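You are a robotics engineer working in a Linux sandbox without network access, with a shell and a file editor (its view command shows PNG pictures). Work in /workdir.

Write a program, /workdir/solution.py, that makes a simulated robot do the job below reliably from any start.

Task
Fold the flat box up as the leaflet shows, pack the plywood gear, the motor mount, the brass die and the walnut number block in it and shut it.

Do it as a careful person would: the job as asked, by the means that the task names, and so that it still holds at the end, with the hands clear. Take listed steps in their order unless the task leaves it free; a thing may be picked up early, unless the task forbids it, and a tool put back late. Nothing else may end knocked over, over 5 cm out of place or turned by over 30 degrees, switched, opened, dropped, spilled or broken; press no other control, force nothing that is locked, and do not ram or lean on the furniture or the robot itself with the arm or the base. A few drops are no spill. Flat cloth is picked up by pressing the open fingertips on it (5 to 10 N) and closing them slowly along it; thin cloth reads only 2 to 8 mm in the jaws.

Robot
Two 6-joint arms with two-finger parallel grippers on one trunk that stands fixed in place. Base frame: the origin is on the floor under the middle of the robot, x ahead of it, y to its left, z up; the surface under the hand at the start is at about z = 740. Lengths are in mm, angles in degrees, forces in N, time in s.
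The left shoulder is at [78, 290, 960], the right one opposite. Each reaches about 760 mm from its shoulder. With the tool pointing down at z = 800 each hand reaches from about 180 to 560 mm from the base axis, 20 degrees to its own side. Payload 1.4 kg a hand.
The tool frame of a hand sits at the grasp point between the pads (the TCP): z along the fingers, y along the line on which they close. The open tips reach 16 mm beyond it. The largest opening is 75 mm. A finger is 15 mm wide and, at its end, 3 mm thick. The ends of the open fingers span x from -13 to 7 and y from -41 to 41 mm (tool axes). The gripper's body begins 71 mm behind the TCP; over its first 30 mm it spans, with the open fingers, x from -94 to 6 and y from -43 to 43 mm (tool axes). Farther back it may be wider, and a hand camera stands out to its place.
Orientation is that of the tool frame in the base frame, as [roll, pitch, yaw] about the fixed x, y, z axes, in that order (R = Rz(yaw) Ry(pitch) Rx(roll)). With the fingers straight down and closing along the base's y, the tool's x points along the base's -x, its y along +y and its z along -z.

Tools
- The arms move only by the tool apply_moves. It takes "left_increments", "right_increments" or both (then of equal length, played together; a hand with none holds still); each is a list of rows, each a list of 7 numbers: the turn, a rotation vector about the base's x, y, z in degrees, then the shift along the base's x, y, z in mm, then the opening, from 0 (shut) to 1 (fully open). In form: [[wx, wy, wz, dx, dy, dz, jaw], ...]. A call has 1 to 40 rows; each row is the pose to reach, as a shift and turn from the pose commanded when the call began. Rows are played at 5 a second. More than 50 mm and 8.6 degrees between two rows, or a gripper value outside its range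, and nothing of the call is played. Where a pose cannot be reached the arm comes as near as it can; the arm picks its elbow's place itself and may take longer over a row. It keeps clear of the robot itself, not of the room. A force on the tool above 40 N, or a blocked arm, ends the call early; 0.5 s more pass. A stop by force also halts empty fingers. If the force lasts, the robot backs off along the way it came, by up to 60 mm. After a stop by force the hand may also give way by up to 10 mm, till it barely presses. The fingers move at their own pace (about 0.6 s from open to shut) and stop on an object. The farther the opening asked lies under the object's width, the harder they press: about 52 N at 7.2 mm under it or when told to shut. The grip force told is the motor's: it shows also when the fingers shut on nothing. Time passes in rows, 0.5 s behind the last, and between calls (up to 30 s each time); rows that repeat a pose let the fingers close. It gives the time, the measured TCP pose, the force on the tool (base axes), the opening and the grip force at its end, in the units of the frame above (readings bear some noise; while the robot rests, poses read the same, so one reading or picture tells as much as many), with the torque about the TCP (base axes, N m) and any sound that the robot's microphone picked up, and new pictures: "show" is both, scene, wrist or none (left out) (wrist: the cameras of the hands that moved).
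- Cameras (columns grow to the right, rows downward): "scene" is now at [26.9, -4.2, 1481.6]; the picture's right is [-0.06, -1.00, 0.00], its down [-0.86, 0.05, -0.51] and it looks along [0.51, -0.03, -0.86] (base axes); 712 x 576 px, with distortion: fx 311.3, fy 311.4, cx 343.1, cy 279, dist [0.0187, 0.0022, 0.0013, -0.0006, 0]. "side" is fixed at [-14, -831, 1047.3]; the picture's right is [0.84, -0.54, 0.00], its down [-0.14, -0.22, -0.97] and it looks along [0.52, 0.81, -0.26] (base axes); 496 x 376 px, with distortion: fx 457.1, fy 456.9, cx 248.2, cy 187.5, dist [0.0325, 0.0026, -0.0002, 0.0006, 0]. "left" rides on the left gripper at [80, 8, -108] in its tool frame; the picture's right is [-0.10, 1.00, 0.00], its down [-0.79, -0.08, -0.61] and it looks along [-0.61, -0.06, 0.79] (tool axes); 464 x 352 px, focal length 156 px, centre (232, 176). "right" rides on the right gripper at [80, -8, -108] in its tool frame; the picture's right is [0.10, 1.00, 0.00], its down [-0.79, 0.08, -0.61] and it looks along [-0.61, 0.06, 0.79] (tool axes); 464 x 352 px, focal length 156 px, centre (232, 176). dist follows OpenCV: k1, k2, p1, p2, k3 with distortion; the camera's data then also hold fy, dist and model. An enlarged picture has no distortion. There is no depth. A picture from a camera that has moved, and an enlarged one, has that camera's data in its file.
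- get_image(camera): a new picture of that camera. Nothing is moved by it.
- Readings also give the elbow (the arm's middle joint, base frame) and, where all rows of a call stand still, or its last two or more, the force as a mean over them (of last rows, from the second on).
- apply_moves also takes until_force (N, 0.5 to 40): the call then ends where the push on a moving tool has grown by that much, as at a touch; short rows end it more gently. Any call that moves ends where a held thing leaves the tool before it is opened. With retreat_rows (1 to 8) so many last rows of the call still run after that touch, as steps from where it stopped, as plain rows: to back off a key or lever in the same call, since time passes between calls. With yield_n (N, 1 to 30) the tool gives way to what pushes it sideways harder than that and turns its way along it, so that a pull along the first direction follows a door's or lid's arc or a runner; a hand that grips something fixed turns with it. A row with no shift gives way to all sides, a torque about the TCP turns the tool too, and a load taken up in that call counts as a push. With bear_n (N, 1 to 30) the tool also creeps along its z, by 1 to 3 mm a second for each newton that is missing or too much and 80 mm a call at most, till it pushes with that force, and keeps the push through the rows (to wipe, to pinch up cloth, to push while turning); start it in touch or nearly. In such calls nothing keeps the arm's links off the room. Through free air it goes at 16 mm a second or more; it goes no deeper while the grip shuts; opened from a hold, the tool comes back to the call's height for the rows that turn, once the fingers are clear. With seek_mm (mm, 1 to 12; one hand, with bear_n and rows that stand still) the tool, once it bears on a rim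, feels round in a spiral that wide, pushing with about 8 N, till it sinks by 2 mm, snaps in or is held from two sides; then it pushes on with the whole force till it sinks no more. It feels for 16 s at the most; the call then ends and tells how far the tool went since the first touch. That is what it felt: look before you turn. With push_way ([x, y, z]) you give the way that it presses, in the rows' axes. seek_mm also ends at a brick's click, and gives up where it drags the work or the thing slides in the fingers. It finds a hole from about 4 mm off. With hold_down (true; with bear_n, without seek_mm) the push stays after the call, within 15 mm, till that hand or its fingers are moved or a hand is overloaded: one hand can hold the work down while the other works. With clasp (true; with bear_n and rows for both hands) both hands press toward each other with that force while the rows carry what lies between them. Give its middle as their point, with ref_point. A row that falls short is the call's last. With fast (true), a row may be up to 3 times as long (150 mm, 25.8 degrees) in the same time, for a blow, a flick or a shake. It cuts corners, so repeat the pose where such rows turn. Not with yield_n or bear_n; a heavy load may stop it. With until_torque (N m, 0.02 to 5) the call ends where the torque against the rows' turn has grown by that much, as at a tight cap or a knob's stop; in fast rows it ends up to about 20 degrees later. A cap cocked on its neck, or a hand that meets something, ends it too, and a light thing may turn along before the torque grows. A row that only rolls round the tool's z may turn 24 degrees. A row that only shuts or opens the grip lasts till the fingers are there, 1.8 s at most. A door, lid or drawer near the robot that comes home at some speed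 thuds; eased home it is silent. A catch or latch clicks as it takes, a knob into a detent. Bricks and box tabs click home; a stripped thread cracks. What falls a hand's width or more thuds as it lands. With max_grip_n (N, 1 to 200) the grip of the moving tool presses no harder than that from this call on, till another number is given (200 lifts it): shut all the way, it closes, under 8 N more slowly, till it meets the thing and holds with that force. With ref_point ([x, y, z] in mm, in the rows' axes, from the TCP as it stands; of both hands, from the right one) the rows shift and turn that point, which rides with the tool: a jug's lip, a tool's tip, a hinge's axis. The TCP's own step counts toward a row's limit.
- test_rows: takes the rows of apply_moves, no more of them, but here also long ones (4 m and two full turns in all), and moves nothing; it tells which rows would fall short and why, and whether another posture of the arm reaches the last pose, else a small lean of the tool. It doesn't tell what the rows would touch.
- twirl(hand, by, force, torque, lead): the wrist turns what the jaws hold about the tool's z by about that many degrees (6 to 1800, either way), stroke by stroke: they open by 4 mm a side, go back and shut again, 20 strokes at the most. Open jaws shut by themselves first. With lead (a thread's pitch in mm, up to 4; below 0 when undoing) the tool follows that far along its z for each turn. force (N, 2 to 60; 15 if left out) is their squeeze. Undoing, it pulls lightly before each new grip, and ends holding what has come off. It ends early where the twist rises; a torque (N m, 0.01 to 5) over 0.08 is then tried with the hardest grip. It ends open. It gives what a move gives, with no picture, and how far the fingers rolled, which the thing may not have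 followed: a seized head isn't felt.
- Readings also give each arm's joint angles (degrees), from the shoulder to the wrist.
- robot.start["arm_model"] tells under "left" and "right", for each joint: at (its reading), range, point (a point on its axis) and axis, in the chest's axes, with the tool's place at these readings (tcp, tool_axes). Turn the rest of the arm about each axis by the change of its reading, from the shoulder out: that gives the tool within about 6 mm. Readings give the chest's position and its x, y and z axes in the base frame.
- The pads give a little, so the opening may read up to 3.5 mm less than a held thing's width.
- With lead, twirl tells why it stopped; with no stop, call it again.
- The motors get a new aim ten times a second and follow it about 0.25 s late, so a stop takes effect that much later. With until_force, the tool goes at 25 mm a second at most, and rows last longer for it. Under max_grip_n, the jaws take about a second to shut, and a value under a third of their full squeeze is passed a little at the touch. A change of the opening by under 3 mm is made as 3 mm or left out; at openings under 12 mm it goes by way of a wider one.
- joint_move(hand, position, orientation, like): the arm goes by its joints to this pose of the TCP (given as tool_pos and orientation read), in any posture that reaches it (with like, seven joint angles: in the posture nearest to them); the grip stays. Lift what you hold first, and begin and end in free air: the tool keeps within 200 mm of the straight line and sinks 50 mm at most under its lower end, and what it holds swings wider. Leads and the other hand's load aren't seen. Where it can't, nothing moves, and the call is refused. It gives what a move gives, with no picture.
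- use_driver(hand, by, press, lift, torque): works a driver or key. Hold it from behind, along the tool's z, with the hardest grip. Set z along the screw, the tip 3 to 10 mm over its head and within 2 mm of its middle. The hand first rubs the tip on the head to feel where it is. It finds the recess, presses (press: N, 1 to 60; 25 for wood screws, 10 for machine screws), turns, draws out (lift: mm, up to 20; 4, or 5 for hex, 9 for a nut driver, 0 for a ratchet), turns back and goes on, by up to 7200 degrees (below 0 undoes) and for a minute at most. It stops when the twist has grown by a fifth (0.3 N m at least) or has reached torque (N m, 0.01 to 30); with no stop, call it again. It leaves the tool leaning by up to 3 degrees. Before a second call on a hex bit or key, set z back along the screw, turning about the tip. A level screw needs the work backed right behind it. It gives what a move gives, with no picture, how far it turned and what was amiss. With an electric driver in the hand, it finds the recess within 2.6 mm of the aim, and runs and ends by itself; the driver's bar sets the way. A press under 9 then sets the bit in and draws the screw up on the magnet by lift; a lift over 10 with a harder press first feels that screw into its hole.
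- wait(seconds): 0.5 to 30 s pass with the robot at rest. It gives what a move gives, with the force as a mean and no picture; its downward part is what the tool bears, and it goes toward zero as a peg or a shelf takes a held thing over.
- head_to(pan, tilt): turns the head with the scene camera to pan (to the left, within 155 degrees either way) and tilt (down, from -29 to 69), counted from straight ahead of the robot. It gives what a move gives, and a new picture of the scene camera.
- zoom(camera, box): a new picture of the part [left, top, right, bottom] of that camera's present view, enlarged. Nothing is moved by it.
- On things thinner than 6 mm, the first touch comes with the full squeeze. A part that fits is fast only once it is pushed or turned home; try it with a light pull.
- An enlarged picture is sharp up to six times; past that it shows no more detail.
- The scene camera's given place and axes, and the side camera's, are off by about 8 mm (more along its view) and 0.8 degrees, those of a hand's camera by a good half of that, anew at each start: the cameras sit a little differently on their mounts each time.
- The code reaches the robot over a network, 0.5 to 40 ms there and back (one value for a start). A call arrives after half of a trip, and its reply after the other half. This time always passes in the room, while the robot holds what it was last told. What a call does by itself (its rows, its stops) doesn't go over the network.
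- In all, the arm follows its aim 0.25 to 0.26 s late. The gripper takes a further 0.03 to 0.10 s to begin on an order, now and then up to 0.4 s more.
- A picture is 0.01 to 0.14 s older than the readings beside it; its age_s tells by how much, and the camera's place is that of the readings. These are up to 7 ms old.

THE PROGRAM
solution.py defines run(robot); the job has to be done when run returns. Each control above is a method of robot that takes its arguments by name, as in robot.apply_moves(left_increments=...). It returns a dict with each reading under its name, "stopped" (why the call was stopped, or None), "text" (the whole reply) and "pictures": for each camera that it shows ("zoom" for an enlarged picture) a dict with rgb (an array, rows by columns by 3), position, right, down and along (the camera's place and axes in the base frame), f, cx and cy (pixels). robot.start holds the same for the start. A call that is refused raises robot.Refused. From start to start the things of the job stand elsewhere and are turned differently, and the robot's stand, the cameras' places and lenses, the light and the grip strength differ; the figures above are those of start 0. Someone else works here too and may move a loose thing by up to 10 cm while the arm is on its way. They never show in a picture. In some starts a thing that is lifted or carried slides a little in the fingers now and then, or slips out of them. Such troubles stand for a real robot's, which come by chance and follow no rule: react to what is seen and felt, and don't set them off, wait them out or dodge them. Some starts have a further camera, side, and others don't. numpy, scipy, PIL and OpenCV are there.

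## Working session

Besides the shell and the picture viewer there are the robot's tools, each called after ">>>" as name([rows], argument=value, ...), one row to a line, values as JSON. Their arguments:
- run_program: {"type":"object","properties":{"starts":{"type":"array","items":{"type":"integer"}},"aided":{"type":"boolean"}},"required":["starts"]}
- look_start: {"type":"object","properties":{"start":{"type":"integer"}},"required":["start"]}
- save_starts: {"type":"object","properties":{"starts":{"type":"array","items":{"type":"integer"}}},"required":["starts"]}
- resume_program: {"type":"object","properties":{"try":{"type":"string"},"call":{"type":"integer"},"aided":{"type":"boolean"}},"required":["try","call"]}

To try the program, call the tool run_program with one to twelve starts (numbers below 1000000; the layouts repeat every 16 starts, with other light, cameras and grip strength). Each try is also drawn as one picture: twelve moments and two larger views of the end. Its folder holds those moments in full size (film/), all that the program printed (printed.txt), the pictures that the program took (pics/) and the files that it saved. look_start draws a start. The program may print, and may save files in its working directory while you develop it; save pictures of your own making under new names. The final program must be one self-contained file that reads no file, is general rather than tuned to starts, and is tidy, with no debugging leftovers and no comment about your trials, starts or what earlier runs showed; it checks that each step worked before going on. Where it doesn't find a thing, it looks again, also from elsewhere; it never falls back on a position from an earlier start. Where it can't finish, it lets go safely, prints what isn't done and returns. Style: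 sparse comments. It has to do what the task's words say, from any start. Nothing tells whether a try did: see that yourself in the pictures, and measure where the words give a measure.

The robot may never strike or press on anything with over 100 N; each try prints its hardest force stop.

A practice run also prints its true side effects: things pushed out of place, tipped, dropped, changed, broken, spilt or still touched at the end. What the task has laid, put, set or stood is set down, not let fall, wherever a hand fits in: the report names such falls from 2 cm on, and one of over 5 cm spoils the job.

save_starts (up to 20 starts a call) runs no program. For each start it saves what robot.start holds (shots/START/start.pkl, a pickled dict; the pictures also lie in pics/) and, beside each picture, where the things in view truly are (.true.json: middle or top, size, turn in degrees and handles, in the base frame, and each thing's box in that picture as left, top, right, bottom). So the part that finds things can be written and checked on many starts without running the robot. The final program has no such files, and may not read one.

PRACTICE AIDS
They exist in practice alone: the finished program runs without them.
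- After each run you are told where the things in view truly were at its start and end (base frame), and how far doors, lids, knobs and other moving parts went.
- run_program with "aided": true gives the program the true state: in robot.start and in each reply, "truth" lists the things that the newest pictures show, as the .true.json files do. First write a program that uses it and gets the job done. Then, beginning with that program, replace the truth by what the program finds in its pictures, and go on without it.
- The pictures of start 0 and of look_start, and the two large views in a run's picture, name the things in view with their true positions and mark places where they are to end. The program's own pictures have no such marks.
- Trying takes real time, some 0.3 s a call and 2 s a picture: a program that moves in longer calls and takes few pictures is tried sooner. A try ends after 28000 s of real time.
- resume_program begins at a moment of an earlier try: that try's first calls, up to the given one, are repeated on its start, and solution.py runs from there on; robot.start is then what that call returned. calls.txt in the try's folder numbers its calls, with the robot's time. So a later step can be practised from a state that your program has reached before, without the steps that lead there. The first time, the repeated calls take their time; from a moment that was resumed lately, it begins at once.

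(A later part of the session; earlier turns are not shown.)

View /tmp/a.png

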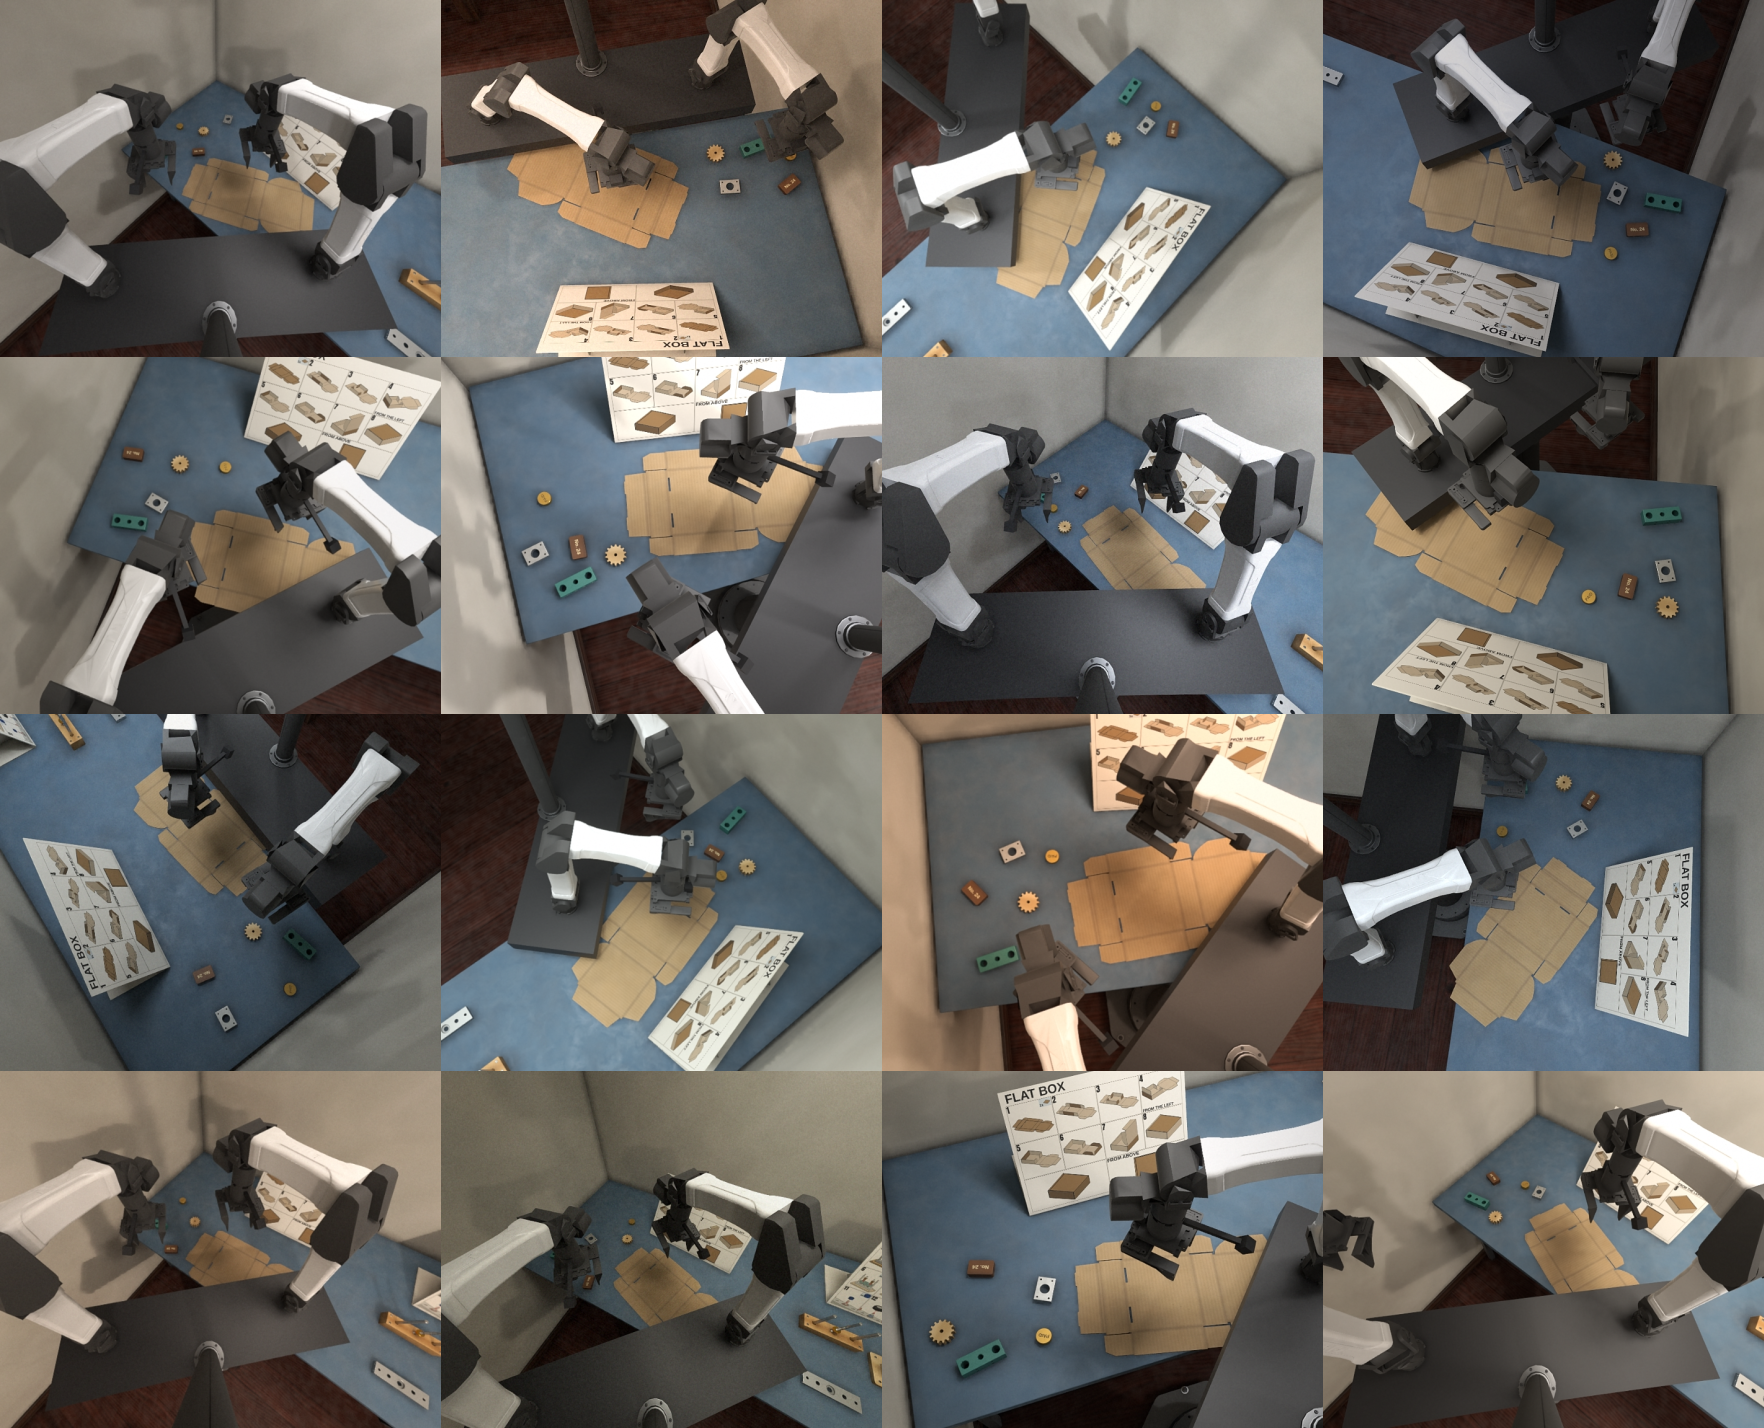

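```bash
cd /workdir/dev; wc -l *.py; cat modules.txt; cat kin.py shape.py model.py
```

```text
   111 belief.py
    17 build.py
    19 cal1.py
    23 cal2.py
    48 dev.py
    25 e1.py
    26 e2.py
    32 e3.py
    19 e4.py
    29 e5.py
    50 e6.py
    17 e7.py
    27 e8.py
     6 e9.py
    40 ex.py
   384 fold.py
    43 h0.py
   124 hooks.py
    13 k1.py
   100 kin.py
    16 lib.py
    76 model.py
   188 motion.py
    33 off.py
    12 olib.py
    87 pack.py
   220 plan.py
     9 see.py
   125 shape.py
    17 showlog.py
    17 t1.py
     4 t2.py
    23 t3.py
    24 t4.py
    19 top.py
   193 vision.py
  2216 total
kin shape model vision belief motion plan fold pack
import re
import time
import numpy as np
import cv2
from scipy.spatial.transform import Rotation
from scipy.optimize import least_squares
from scipy import ndimage

SIGN = {'left': -1.0, 'right': 1.0}
Q_LOW = np.array([-148.0, -88.0, 2.0, -88.0, 2.0, -118.0])
Q_HIGH = np.array([173.0, 118.0, 175.0, 88.0, 178.0, 118.0])
UPPER, FORE, FORE_BEND, WRIST = 264.0, 252.24, 13.76, 74.0
TCP_IN_WRIST = np.array([44.0, 0.0, 166.3])
UP = np.array([0.0, 0.0, 1.0])


def vec(*a):
    return np.array(a, float)


def unit(v):
    v = np.asarray(v, float)
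    return v / np.linalg.norm(v)


def rx(a):
    c, s = np.cos(np.radians(a)), np.sin(np.radians(a))
    return np.array([[1, 0, 0], [0, c, -s], [0, s, c]])


def ry(a):
    c, s = np.cos(np.radians(a)), np.sin(np.radians(a))
    return np.array([[c, 0, s], [0, 1, 0], [-s, 0, c]])


def rz(a):
    c, s = np.cos(np.radians(a)), np.sin(np.radians(a))
    return np.array([[c, -s, 0], [s, c, 0], [0, 0, 1]])


def rot(v):
    return cv2.Rodrigues(np.radians(np.asarray(v, float)))[0]


def rotvec(R):
    return np.degrees(Rotation.from_matrix(R).as_rotvec())


def pose(R=np.eye(3), p=(0, 0, 0)):
    T = np.eye(4)
    T[:3, :3] = R
    T[:3, 3] = p
    return T


def inv(T):
    return pose(T[:3, :3].T, -T[:3, :3].T @ T[:3, 3])


def apply(T, p):
    return np.asarray(p, float) @ T[:3, :3].T + T[:3, 3]


def arm_root(side):
    return vec(60.0, -300.0 * SIGN[side], 960.0)


def chain(side, q):
    """Shoulder, elbow, wrist pitch joint, wrist centre and the tool's pose."""
    s = SIGN[side]
    Z = rz(s * q[0])
    shoulder = arm_root(side) + 20 * Z[:, 0]
    elbow = shoulder + UPPER * (Z @ ry(q[1]))[:, 2]
    pitch = elbow + FORE * (Z @ ry(q[1] + q[2] - FORE_BEND))[:, 2]
    A = Z @ ry(q[1] + q[2] + q[3])
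    wrist = pitch + WRIST * A[:, 2]
    R = A @ rx(s * (q[4] - 90)) @ rz(s * q[5])
    return shoulder, elbow, pitch, wrist, pose(R, wrist + R @ TCP_IN_WRIST)


def fk(side, q):
    return chain(side, q)[4]


def ik(side, T):
    """Joint angles, and how far the nearest joint is from its end (below 0: out of reach)."""
    s = SIGN[side]
    w = T[:3, 3] - T[:3, :3] @ TCP_IN_WRIST - arm_root(side)
    phi = np.degrees(np.arctan2(w[1], w[0]))
    M = rz(-phi) @ T[:3, :3]
    a = np.arctan2(M[0, 2], M[2, 2]) % (2 * np.pi)
    c = -np.degrees(np.arcsin(np.clip(M[1, 2], -1, 1)))
    d = np.degrees(np.arctan2(M[1, 0], M[1, 1]))
    r, h = np.hypot(w[0], w[1]) - 20 - WRIST * np.sin(a), w[2] - WRIST * np.cos(a)
    span = np.hypot(r, h)
    bend = np.arccos(np.clip((span ** 2 - UPPER ** 2 - FORE ** 2) / (2 * UPPER * FORE), -1, 1))
    q2 = np.degrees(np.arctan2(r, h) - np.arctan2(FORE * np.sin(bend), UPPER + FORE * np.cos(bend)))
    q3 = np.degrees(bend) + FORE_BEND
    q = vec(s * phi, q2, q3, np.degrees(a) - q2 - q3, 90 + s * c, s * d)
    return q, min((q - Q_LOW).min(), (Q_HIGH - q).min(), UPPER + FORE - span)


TRUNK = vec(-80, -430, 790), vec(160, 430, 850)
TIP = vec(0, 0, 16)
DOWN = ry(180)
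STIFFNESS = vec(1.15, 1.3, 1.25, 0.25, 0.22, 0.18)
# Balls (x, y, z, radius) in the tool's frame; a finger's y counts from its pad.
FINGER_BALLS = np.array([
    (3.5, 1, 13.5, 2.5), (-3, 1, 13.5, 2.5), (2, 2, 3, 4), (-13, 2, 1, 4), (1, 3, -12, 5), (-14, 3, -12, 5),
    (-28, 3, -13, 5), (-1, 6, -28, 8), (-22, 6, -28, 8), (-44, 5, -28, 7), (-3, 12, -49, 12), (-28, 12, -49, 12),
    (-52, 10, -47, 11), (-72, 8, -47, 9), (-90, 8, -51, 8)], float)
BODY_BALLS = np.array([(x, y, -76, 16) for x in (-6, -44, -82) for y in (-32, 0, 32)]
                      + [(-44, 0, z, 33) for z in (-105, -135, -165)]
                      + [(x, 0, -121, 10) for x in (5, 25, 45, 65)] + [(88, 0, -118, 27)], float)
RADII = np.r_[FINGER_BALLS[:, 3], FINGER_BALLS[:, 3], BODY_BALLS[:, 3], 35, 35, 40, 45, 40, 38, 38, 38, 52, 40, 40]
IS_FINGER = np.arange(len(RADII)) < 2 * len(FINGER_BALLS)
IS_TIP = IS_FINGER & (RADII < 4.5)
HAND = np.arange(len(RADII)) < 2 * len(FINGER_BALLS) + len(BODY_BALLS)
SHUT_FINGERS = np.array([(x, s * np.interp(d, (0, 28, 72), (2.7, 5, 23) if x > 0 else (2.7, 5, 14)), -d)
                         for d in np.arange(0, 56, 2.0) for x in (6, -5 - d) for s in (-1, 1)])


def turns(axis, degrees):
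    a = np.radians(np.asarray(degrees, float))
    R = np.zeros(a.shape + (3, 3))
    i, j = (axis + 1) % 3, (axis + 2) % 3
    R[..., axis, axis], R[..., i, i], R[..., j, j], R[..., j, i], R[..., i, j] = 1, np.cos(a), np.cos(a), np.sin(a), -np.sin(a)
    return R


def tip_poses(R, tip):
    """Tool poses with these orientations whose fingertips lie at these points."""
    p = tip - R @ TIP
    T = np.zeros(p.shape[:-1] + (4, 4))
    T[..., :3, :3], T[..., :3, 3], T[..., 3, 3] = R, p, 1
    return T


def lifted(T, d):
    T = np.array(T)
    T[..., :3, 3] += d
    return T


def many_ik(side, T):
    """Like ik, for an array of poses."""
    s, R = SIGN[side], T[..., :3, :3]
    w = T[..., :3, 3] - R @ TCP_IN_WRIST - arm_root(side)
    phi = np.degrees(np.arctan2(w[..., 1], w[..., 0]))
    M = turns(2, -phi) @ R
    a = np.arctan2(M[..., 0, 2], M[..., 2, 2]) % (2 * np.pi)
    c = -np.degrees(np.arcsin(np.clip(M[..., 1, 2], -1, 1)))
    d = np.degrees(np.arctan2(M[..., 1, 0], M[..., 1, 1]))
    r, h = np.hypot(w[..., 0], w[..., 1]) - 20 - WRIST * np.sin(a), w[..., 2] - WRIST * np.cos(a)
    bend = np.arccos(np.clip((r * r + h * h - UPPER ** 2 - FORE ** 2) / (2 * UPPER * FORE), -1, 1))
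    q2 = np.degrees(np.arctan2(r, h) - np.arctan2(FORE * np.sin(bend), UPPER + FORE * np.cos(bend)))
    q3 = np.degrees(bend) + FORE_BEND
    return np.stack([s * phi, q2, q3, np.degrees(a) - q2 - q3, 90 + s * c, s * d], -1)


def joint_room(q):
    """Degrees to the nearest end of a joint's range, or to a stretched elbow."""
    return np.minimum(np.minimum(q - Q_LOW, Q_HIGH - q).min(-1), (q[..., 2] - 30) / 2)


def links(side, q):
    """Each joint's place and the axes of the link behind it, for an array of joint angles."""
    s = SIGN[side]
    Z = turns(2, s * q[..., 0])
    shoulder = arm_root(side) + 20 * Z[..., 0]
    elbow = shoulder + UPPER * (Z @ turns(1, q[..., 1]))[..., 2]
    F = Z @ turns(1, q[..., 1] + q[..., 2])
    pitch = elbow + 245 * F[..., 2] - 60 * F[..., 0]
    A = Z @ turns(1, q[..., 1] + q[..., 2] + q[..., 3])
    R = A @ turns(0, s * (q[..., 4] - 90)) @ turns(2, s * q[..., 5])
    return shoulder, elbow, pitch, pitch + WRIST * A[..., 2], F, A, R


def compliance(side, q):
    """Degrees that each soft joint gives for a force (N) and a torque (N m) at the fingertips."""
    shoulder, elbow, pitch, wrist, _, A, R = links(side, q)
    tip, s = wrist + R @ (TCP_IN_WRIST + TIP), SIGN[side]
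    joints = [(arm_root(side), s * UP + 0 * tip), (shoulder, A[..., 1]), (elbow, A[..., 1]), (pitch, A[..., 1]),
              (wrist, s * A[..., 0]), (wrist, s * R[..., 2])]
    return np.stack([np.concatenate([np.cross(axis, tip - p) / 1000, axis], -1) for p, axis in joints], -2) / STIFFNESS[:, None]


def deflection(side, q, force):
    return (compliance(side, q)[..., :3] @ force[..., None])[..., 0]


def hand_balls(T, opening):
    """Centres of the balls that stand for a hand."""
    finger = FINGER_BALLS[:, :3]
    local = np.r_[finger, finger * (1, -1, 1), BODY_BALLS[:, :3]]
    spread = np.outer(np.r_[np.ones(len(finger)), -np.ones(len(finger)), np.zeros(len(BODY_BALLS))], (0, 0.5, 0))
    return T[..., None, :3, 3] + (local + np.asarray(opening, float)[..., None, None] * spread) @ np.swapaxes(T[..., :3, :3], -1, -2)


def arm_balls(side, q, opening):
    shoulder, elbow, pitch, wrist, F, A, R = links(side, q)
    hand = hand_balls(tip_poses(R, wrist + R @ (TCP_IN_WRIST + TIP)), opening)
    rest = [wrist - 48 * A[..., 0], wrist - 70 * A[..., 0], (wrist + pitch) / 2 - 30 * A[..., 0]]
    rest += [pitch - k * F[..., 2] for k in (0, 45, 90, 135, 180)]
    rest += [elbow - 25 * F[..., 0], 0.7 * elbow + 0.3 * shoulder, 0.4 * elbow + 0.6 * shoulder]
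    return np.concatenate([hand, np.stack(rest, -2)], -2)


def block_gap(points, low, high):
    d = np.maximum(low - points, points - high)
    out = np.maximum(d, 0)
    return np.sqrt(np.einsum('...i,...i', out, out)) + np.minimum(np.maximum(np.maximum(d[..., 0], d[..., 1]), d[..., 2]), 0)


def seen_from(T, points):
    return (points - T[..., None, :3, 3]) @ T[..., :3, :3]


def trunk_gap(balls):
    return (block_gap(balls, *TRUNK) - RADII).min(-1)


def arms_gap(a, b):
    square = (a * a).sum(-1)[..., :, None] + (b * b).sum(-1)[..., None, :] - 2 * a @ np.swapaxes(b, -1, -2)
    return (np.sqrt(np.maximum(square, 0)) - RADII - RADII[:, None]).min((-1, -2))


TABLE_Z = 740.0
CARD = 2.8
FLOOR_Z = TABLE_Z + CARD / 2


def mirrored(half):
    return half + [(u, -v) for u, v in half[::-1]]


def make_panels():
    """name: (parent, point on the crease, outward direction, outline), on the flat blank."""
    panels = {
        'base': (None, None, None, mirrored([(81.5, 86.5), (-81.5, 86.5)])),
        'front': ('base', (81.5, 0), (1, 0), mirrored([(132.5, 87.7), (88, 87.7), (81.5, 86.5)])),
        'top': ('front', (132.5, 0), (1, 0), mirrored([(139.5, 83.4), (132.5, 83.4)])),
        'inner': ('top', (139.5, 0), (1, 0), mirrored(
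            [(187.7, 30), (190.8, 32), (190.8, 63), (187.7, 65), (187.7, 80.5), (139.5, 83.2)])),
        'back': ('base', (-81.5, 0), (-1, 0), mirrored([(-81.5, 86.3), (-132.7, 86.3)])),
        'lid': ('back', (-132.7, 0), (-1, 0), mirrored([(-132.7, 82.5), (-285.7, 82.5)])),
        'flap': ('lid', (-285.7, 0), (-1, 0), mirrored([(-285.7, 77), (-328, 65.7)])),
    }
    ear = [(78.5, 89.6), (137, 89.6), (137, 125.3), (117, 135.2), (78.5, 135.2)]
    wing = [(-139, 82.4), (-140.5, 90), (-146, 100), (-157, 109.5), (-171, 118.3), (-185.3, 125),
            (-261.7, 125), (-278.5, 82.4)]
    for s, tag in ((1, '+'), (-1, '-')):
        panels['side' + tag] = ('base', (0, 86.5 * s), (0, s), [
            (78.5, 86.5 * s), (78.5, 137 * s), (-78.5, 137 * s), (-78.5, 86.5 * s)])
        for e, name in ((1, 'front_ear'), (-1, 'back_ear')):
            panels[name + tag] = ('side' + tag, (78.5 * e, 0), (e, 0), [(u * e, v * s) for u, v in ear])
        panels['wing' + tag] = ('lid', (0, 82.4 * s), (0, s), [(u, v * s) for u, v in wing])
    return panels


PANELS = make_panels()


def hinge(name, angle):
    _, point, out, _ = PANELS[name]
    p = vec(*point, 0)
    R = rot(np.cross(vec(*out, 0), UP) * angle)
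    return pose(R, p - R @ p)


def panel_poses(box, angles):
    poses = {'base': box}
    for name, (parent, *_) in PANELS.items():
        if parent:
            poses[name] = poses[parent] @ hinge(name, angles[name]) if angles.get(name) else poses[parent]
    return poses


def box_pose(x, y, heading):
    return pose(rz(heading), (x, y, FLOOR_Z))


def outline(name, z=0.0):
    flat = np.array(PANELS[name][3], float)
    return np.c_[flat, np.full(len(flat), z)]


def outline_samples(step=6.0):
    """Points along every panel's rim, with the rim's direction."""
    samples = {}
    for name in PANELS:
        corners, points, along = outline(name), [], []
        for a, b in zip(corners, np.roll(corners, -1, 0)):
            n = int(np.linalg.norm(b - a) / step)
            points += [a + (b - a) * (i + 0.5) / n for i in range(n)]
            along += [unit(b - a)] * n
        samples[name] = np.array(points), np.array(along)
    return samples


RIMS = outline_samples()
```

```bash
cd /workdir/dev; cat vision.py belief.py
```

```text
CARD_TINT, TABLE_TINT = 0.47, -0.31


def log_tint(rgb):
    return np.log((rgb[..., 0] + 3) / (rgb[..., 2] + 3))


def white_point(picture, grey_pixels):
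    """The camera's colour cast, from the robot's grey and the peaks of card and table."""
    rgb = cv2.blur(picture['rgb'].astype(np.float32), (5, 5))
    tint = log_tint(rgb)[rgb.mean(2) > 45]
    grey = np.median(log_tint(rgb[grey_pixels])) - 0.02
    tries = grey + np.linspace(-0.13, 0.13, 27)
    near = lambda value: np.exp(-0.5 * ((tint[::7] - value) / 0.04) ** 2).sum() + 20
    return tries[np.argmax([near(w + CARD_TINT) * near(w + TABLE_TINT) for w in tries])]


class View:
    def __init__(self, picture, white=0.0):
        self.rgb = picture['rgb'].astype(np.float32)
        axes = np.array([picture['right'], picture['down'], picture['along']], float).T
        self.told = pose(Rotation.from_matrix(axes).as_matrix(), picture['position'])
        self.T = self.told
        self.f = vec(picture['f'], picture.get('fy', picture['f']))
        self.c = vec(picture['cx'], picture['cy']) - 0.5
        self.dist = picture.get('dist')
        self.size = self.rgb.shape[1::-1]
        soft = cv2.GaussianBlur(self.rgb, (0, 0), 0.7)
        soft[..., 0] *= np.exp(-white / 2)
        soft[..., 2] *= np.exp(white / 2)
        self.soft = soft
        self.tint = log_tint(soft)
        self.green = np.log((soft[..., 1] + 3) ** 2 / (soft[..., 0] + 3) / (soft[..., 2] + 3)) / 2
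        self.light = soft.mean(2)
        self.warm = soft[..., 0] - soft[..., 2]

    def pixels(self, local):
        xy = local[..., :2] / np.maximum(local[..., 2:], 1.0)
        if self.dist is not None:
            k1, k2, p1, p2 = self.dist[:4]
            x, y = xy[..., 0], xy[..., 1]
            r2 = np.minimum(x * x + y * y, 4.0)
            gain = 1 + k1 * r2 + k2 * r2 * r2
            xy = np.stack([x * gain + 2 * p1 * x * y + p2 * (r2 + 2 * x * x),
                           y * gain + p1 * (r2 + 2 * y * y) + 2 * p2 * x * y], -1)
        return xy * self.f + self.c

    def project(self, points, T=None):
        return self.pixels(apply(inv(self.T if T is None else T), points))

    def inside(self, px, margin=2):
        return ((px >= margin) & (px <= np.array(self.size) - 1 - margin)).all(-1)

    def sample(self, image, px):
        px = np.atleast_3d(px.astype(np.float32)) if px.ndim == 3 else px.astype(np.float32)[None]
        return cv2.remap(image, px[..., 0], px[..., 1], cv2.INTER_LINEAR)

    def fill(self, mask, corners, value, scale=1):
        local, kept = apply(inv(self.T), corners), []
        for a, b in zip(local, np.roll(local, -1, 0)):
            if a[2] > 15:
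                kept.append(a)
            if (a[2] > 15) != (b[2] > 15):
                kept.append(a + (b - a) * (15 - a[2]) / (b[2] - a[2]))
        if len(kept) > 2:
            px = (self.pixels(np.array(kept)) + 0.5) * scale - 0.5
            cv2.fillPoly(mask, [np.int32(np.round(px * 16))], value, shift=4)

    def silhouette(self, poses, scale=3):
        mask = np.zeros((self.size[1] * scale, self.size[0] * scale), np.uint8)
        for name, T in poses.items():
            for z in (-CARD / 2, 0, CARD / 2):
                self.fill(mask, apply(T, outline(name, z)), 1, scale)
        return mask


def match_rims(view, poses, reach, names=None):
    """Pairs points on the box's outline with the nearest card-to-table edge across it."""
    mask = view.silhouette(poses)
    covered = lambda px: view.sample(mask, (px + 0.5) * 3 - 0.5)[0] > 0
    steps = np.arange(-reach - 3, reach + 3.01, 0.5)
    found = {}
    for name, (points, along) in RIMS.items():
        if names and name not in names:
            continue
        T = inv(view.T) @ poses[name]
        px = view.pixels(apply(T, points))
        tangent = view.pixels(apply(T, points + along)) - px
        normal = tangent[:, ::-1] * (1, -1) / (np.linalg.norm(tangent, axis=1)[:, None] + 1e-9)
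        rise = ((view.pixels(apply(T, points + UP * CARD / 2)) - px) * normal).sum(1)
        gap = (np.abs(rise) + 1.0)[:, None]
        ahead, behind = covered(px + normal * gap), covered(px - normal * gap)
        sign = np.where(ahead, -1.0, 1.0)
        rim = points + UP * CARD / 2 * np.sign(rise * sign)[:, None]
        normal = normal * sign[:, None]
        px = view.pixels(apply(T, rim))
        keep = (ahead != behind) & view.inside(px, 4) & (apply(T, rim)[:, 2] > 40)
        keep &= ~covered(px + normal * 3.5) & covered(px - normal * 3)
        if not keep.any():
            continue
        rim, px, normal = rim[keep], px[keep], normal[keep]
        line = px[:, None] + normal[:, None] * steps[:, None]
        warm, tint = view.sample(view.warm, line), view.sample(view.tint, line)
        drop = warm[:, 4:-8] - warm[:, 8:-4]
        valid = (tint[:, :-12] > CARD_TINT - 0.2) & (tint[:, 12:] < TABLE_TINT + 0.22)
        valid &= view.inside(line[:, :-12], 0) & view.inside(line[:, 12:], 0)
        score = drop * valid / (1 + (steps[6:-6] / reach) ** 2)
        best = score.argmax(1)
        rows = np.flatnonzero(score.max(1) > 4)
        if not len(rows):
            continue
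        window = best[rows, None] + np.arange(1, 12)
        fall = np.maximum(warm[rows[:, None], window - 1] - warm[rows[:, None], window + 1], 0) ** 2
        shift = (fall * steps[window]).sum(1) / (fall.sum(1) + 1e-9)
        found[name] = rim[rows], normal[rows], px[rows] + normal[rows] * shift[:, None]
    return found


def rim_errors(view, T, poses, found):
    back = inv(T)
    errors = [((view.pixels(apply(back @ poses[name], rim)) - seen) * normal).sum(1)
              for name, (rim, normal, seen) in found.items()]
    return np.concatenate(errors) if errors else np.zeros(0)


def robust_step(errors, x, spread, scale, rounds=3):
    """Gauss-Newton with Cauchy weights and a normal prior round zero."""
    weigh = 0.3 / scale ** 2
    for _ in range(rounds):
        e = errors(x)
        J = np.array([(errors(x + d) - e) / d.sum() for d in np.diag(np.full(len(x), 0.01))]).T
        step = np.zeros(len(x))
        for _ in range(4):
            w = weigh / (1 + ((e + J @ step) / scale) ** 2) ** 2
            H = J.T @ (J * w[:, None]) + np.diag(spread ** -2.0)
            step = -np.linalg.solve(H, J.T @ (w * e) + x / spread ** 2)
        x = x + step
    return x, H


def fit_rims(views, state, spread, reaches=(14, 8, 4, 3), names=None):
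    """Fits state(x) -> (panel poses, camera poses) to the pictures. Gives x, its information and the count of good points."""
    x = np.zeros(len(spread))

    def errors(x):
        poses, cameras = state(x)
        return np.concatenate([rim_errors(v, T, poses, f) for v, T, f in zip(views, cameras, found)])

    for reach in reaches:
        poses, cameras = state(x)
        for view, T in zip(views, cameras):
            view.T = T
        found = [match_rims(view, poses, reach, names) for view in views]
        x, H = robust_step(errors, x, np.asarray(spread, float), max(reach / 2.5, 0.8), 2)
    for view, T, f in zip(views, state(x)[1], found):
        view.T, view.found = T, f
    return x, H, int((np.abs(errors(x)) < 1).sum())


def nudge(x):
    return pose(rot(x[3:6]), x[:3])


def find_blank(view):
    """The flat blank's place and heading in a wide view, and how well it fits."""
    cell = 5.0
    xs, ys = np.arange(-350, 1150, cell), np.arange(-950, 950, cell)
    px = view.project(np.stack(np.meshgrid(xs, ys, [TABLE_Z + CARD], indexing='ij'), -1)[:, :, 0])
    tint, green = view.sample(view.tint, px), view.sample(view.green, px)
    card = (np.abs(tint - CARD_TINT - 0.03) < 0.17) & (green > -0.02)
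    votes = (card * 1.0 - (tint < TABLE_TINT + 0.14)) * view.inside(px) - 0.15 * ~card
    best = (-np.inf,)
    for heading in range(-180, 180, 3):
        shape = np.zeros((161, 161), np.uint8)
        for name in PANELS:
            corners = outline(name) @ rz(heading).T / cell + 80
            cv2.fillPoly(shape, [np.int32(corners[:, 1::-1] * 16)], 1, shift=4)
        template = 2.0 * shape - cv2.dilate(shape, np.ones((11, 11), np.uint8))
        score = cv2.matchTemplate(votes.astype(np.float32), template.astype(np.float32), cv2.TM_CCORR)
        i, j = np.unravel_index(score.argmax(), score.shape)
        best = max(best, (score[i, j] / shape.sum(), xs[i + 80], ys[j + 80], heading))
    return vec(*best[1:]), best[0]


def grey_pixels(name, picture):
    if name != 'scene':
        return np.s_[-32:-2, 200:270]
    view = View(picture)
    px = view.project(np.stack(np.meshgrid(np.linspace(-40, 140, 12), np.linspace(-400, 400, 40), [850.0]), -1).reshape(-1, 3))
    px = px[view.inside(px)].astype(int)
    return px[:, 1], px[:, 0]


CREASES = [name for name in PANELS if name != 'base']
OTHER = {'left': 'right', 'right': 'left'}
CAMERA_IN_TOOL = {'left': pose(rz(95.6) @ rx(-37.8), (80, 8, -108)),
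                  'right': pose(rz(84.4) @ rx(-37.8), (80, -8, -108))}
# Joint zeros, camera mount, sag per N m, arm mount, play in the gears.
ARM_SPREAD = np.r_[[2.0] * 6, [3.0] * 3, [0.4] * 3, 0.1, 0.15, 0.6, 1.0, [3.0] * 3, [0.5] * 3, [0.12] * 6]
ARM_MEAN = np.r_[np.zeros(12), 0.08, 0.08, 0.7, 1.0, np.zeros(6), [0.08] * 6]


def joint_loads(side, q):
    """Gravity's torque on each joint, roughly, less that of an ordinary posture."""
    shoulder, elbow, pitch, wrist, T = chain(side, q)
    Z = rz(SIGN[side] * q[0])
    across, bend = Z[:, 1], SIGN[side] * (Z @ ry(q[1] + q[2] + q[3]))[:, 0]
    masses = vec(1.2, 1.0, 0.45, 0.4, 0.65) * 0.00981
    centres = np.array([(shoulder + elbow) / 2, (elbow + pitch) / 2, (pitch + wrist) / 2, wrist,
                        wrist + 56 * T[:3, 2]])

    def torque(point, axis, first):
        arm = masses[first:] @ (centres[first:] - point)
        return arm[0] * axis[1] - arm[1] * axis[0]

    return vec(0, torque(shoulder, across, 0) - 8, torque(elbow, across, 1) - 5, torque(pitch, across, 2),
               torque(wrist, bend, 4), 0)


def true_tool(side, errors, q, lag=np.zeros(6)):
    sag = np.r_[0, errors[12:16], 0] * joint_loads(side, q)
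    q = q + errors[:6] + sag + errors[22:28] * np.tanh(3 * lag)
    root = pose(p=arm_root(side))
    return root @ nudge(errors[16:22]) @ inv(root) @ fk(side, q)


class Belief:
    """One Gaussian over the errors of arms and cameras, the box's place and its creases."""
    parts = {'left': slice(0, 28), 'right': slice(28, 56), 'scene': slice(56, 62), 'box': slice(62, 65),
             'creases': slice(65, 65 + len(CREASES))}

    def __init__(self, box):
        self.x = np.r_[ARM_MEAN, ARM_MEAN, np.zeros(6), box, np.zeros(len(CREASES))]
        self.P = np.diag(np.r_[ARM_SPREAD, ARM_SPREAD, 5, 5, 9, 0.7, 0.7, 0.7, 30, 30, 5,
                               np.full(len(CREASES), 0.02)] ** 2)

    def __getitem__(self, name):
        if name in CREASES:
            return self.x[65 + CREASES.index(name)]
        return self.x[self.parts[name]]

    def box(self):
        return box_pose(*self['box'])

    def angles(self):
        return dict(zip(CREASES, self['creases']))

    def panels(self):
        return panel_poses(self.box(), self.angles())

    def spread(self, name):
        i = 65 + CREASES.index(name)
        return np.sqrt(self.P[i, i])

    def expect(self, name, angle, spread):
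        i = 65 + CREASES.index(name)
        self.x[i] = angle
        self.P[i, :] = self.P[:, i] = 0
        self.P[i, i] = spread ** 2

    def loosen(self, shift, turn):
        self.P[62:65, 62:65] += np.diag(vec(shift, shift, turn) ** 2)

    def camera(self, view, errors):
        if view.name == 'scene':
            return view.told @ nudge(errors)
        return true_tool(view.name, errors, view.q, view.lag) @ CAMERA_IN_TOOL[view.name] @ nudge(errors[6:12])

    def observe(self, view, reaches=(10, 6, 4, 3)):
        """Updates the belief with the box's outline in a picture. Gives the count of points that fit."""
        own = np.arange(len(self.x))[self.parts[view.name]]
        loose = [i for i in range(62, len(self.x)) if self.P[i, i] > 0.05 ** 2]
        n = len(self.x)
        jitter = vec(0.5, 0.5, 0.4, 0.1, 0.1, 0.1) * (0.3 if view.name == 'scene' else 1)
        prior = np.zeros((n + 6, n + 6))
        prior[:n, :n], prior[n:, n:] = np.linalg.inv(self.P), np.diag(jitter ** -2)
        x0 = np.r_[self.x, np.zeros(6)]
        x = x0.copy()
        poses_at = lambda x: panel_poses(box_pose(*x[62:65]), dict(zip(CREASES, x[65:n])))
        for reach in reaches:
            mount = self.camera(view, x[own])
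            view.T, poses = mount @ nudge(x[n:]), poses_at(x)
            found = match_rims(view, poses, reach)
            e = rim_errors(view, view.T, poses, found)
            J = np.zeros((len(e), n + 6))
            for k, d in enumerate(np.eye(6) * 0.01):
                J[:, n + k] = (rim_errors(view, view.T @ nudge(d), poses, found) - e) / 0.01
            for i, d in zip(own, np.eye(len(own)) * 0.01):
                D = inv(mount) @ self.camera(view, x[own] + d)
                J[:, i] = J[:, n:] @ np.r_[D[:3, 3], np.degrees([D[2, 1], D[0, 2], D[1, 0]])] / 0.01
            for i in loose:
                J[:, i] = (rim_errors(view, view.T, poses_at(x + np.eye(n + 6)[i] * 0.01), found) - e) / 0.01
            step = np.zeros(n + 6)
            for scale in np.geomspace(reach, max(reach / 3.5, 0.8), 6):
                w = 0.4 / max(reach / 3.5, 0.8) ** 2 / (1 + ((e + J @ step) / scale) ** 2) ** 2
                H = J.T @ (J * w[:, None]) + prior
                step = -np.linalg.solve(H, J.T @ (w * e) + prior @ (x - x0))
            x += step
        view.T, view.found = self.camera(view, x[own]) @ nudge(x[n:]), found
        view.surprise = (x - x0) @ prior @ (x - x0)
        self.x, self.P = x[:n], np.linalg.inv(H)[:n, :n]
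        return int((np.abs(e + J @ step) < 1).sum())
```

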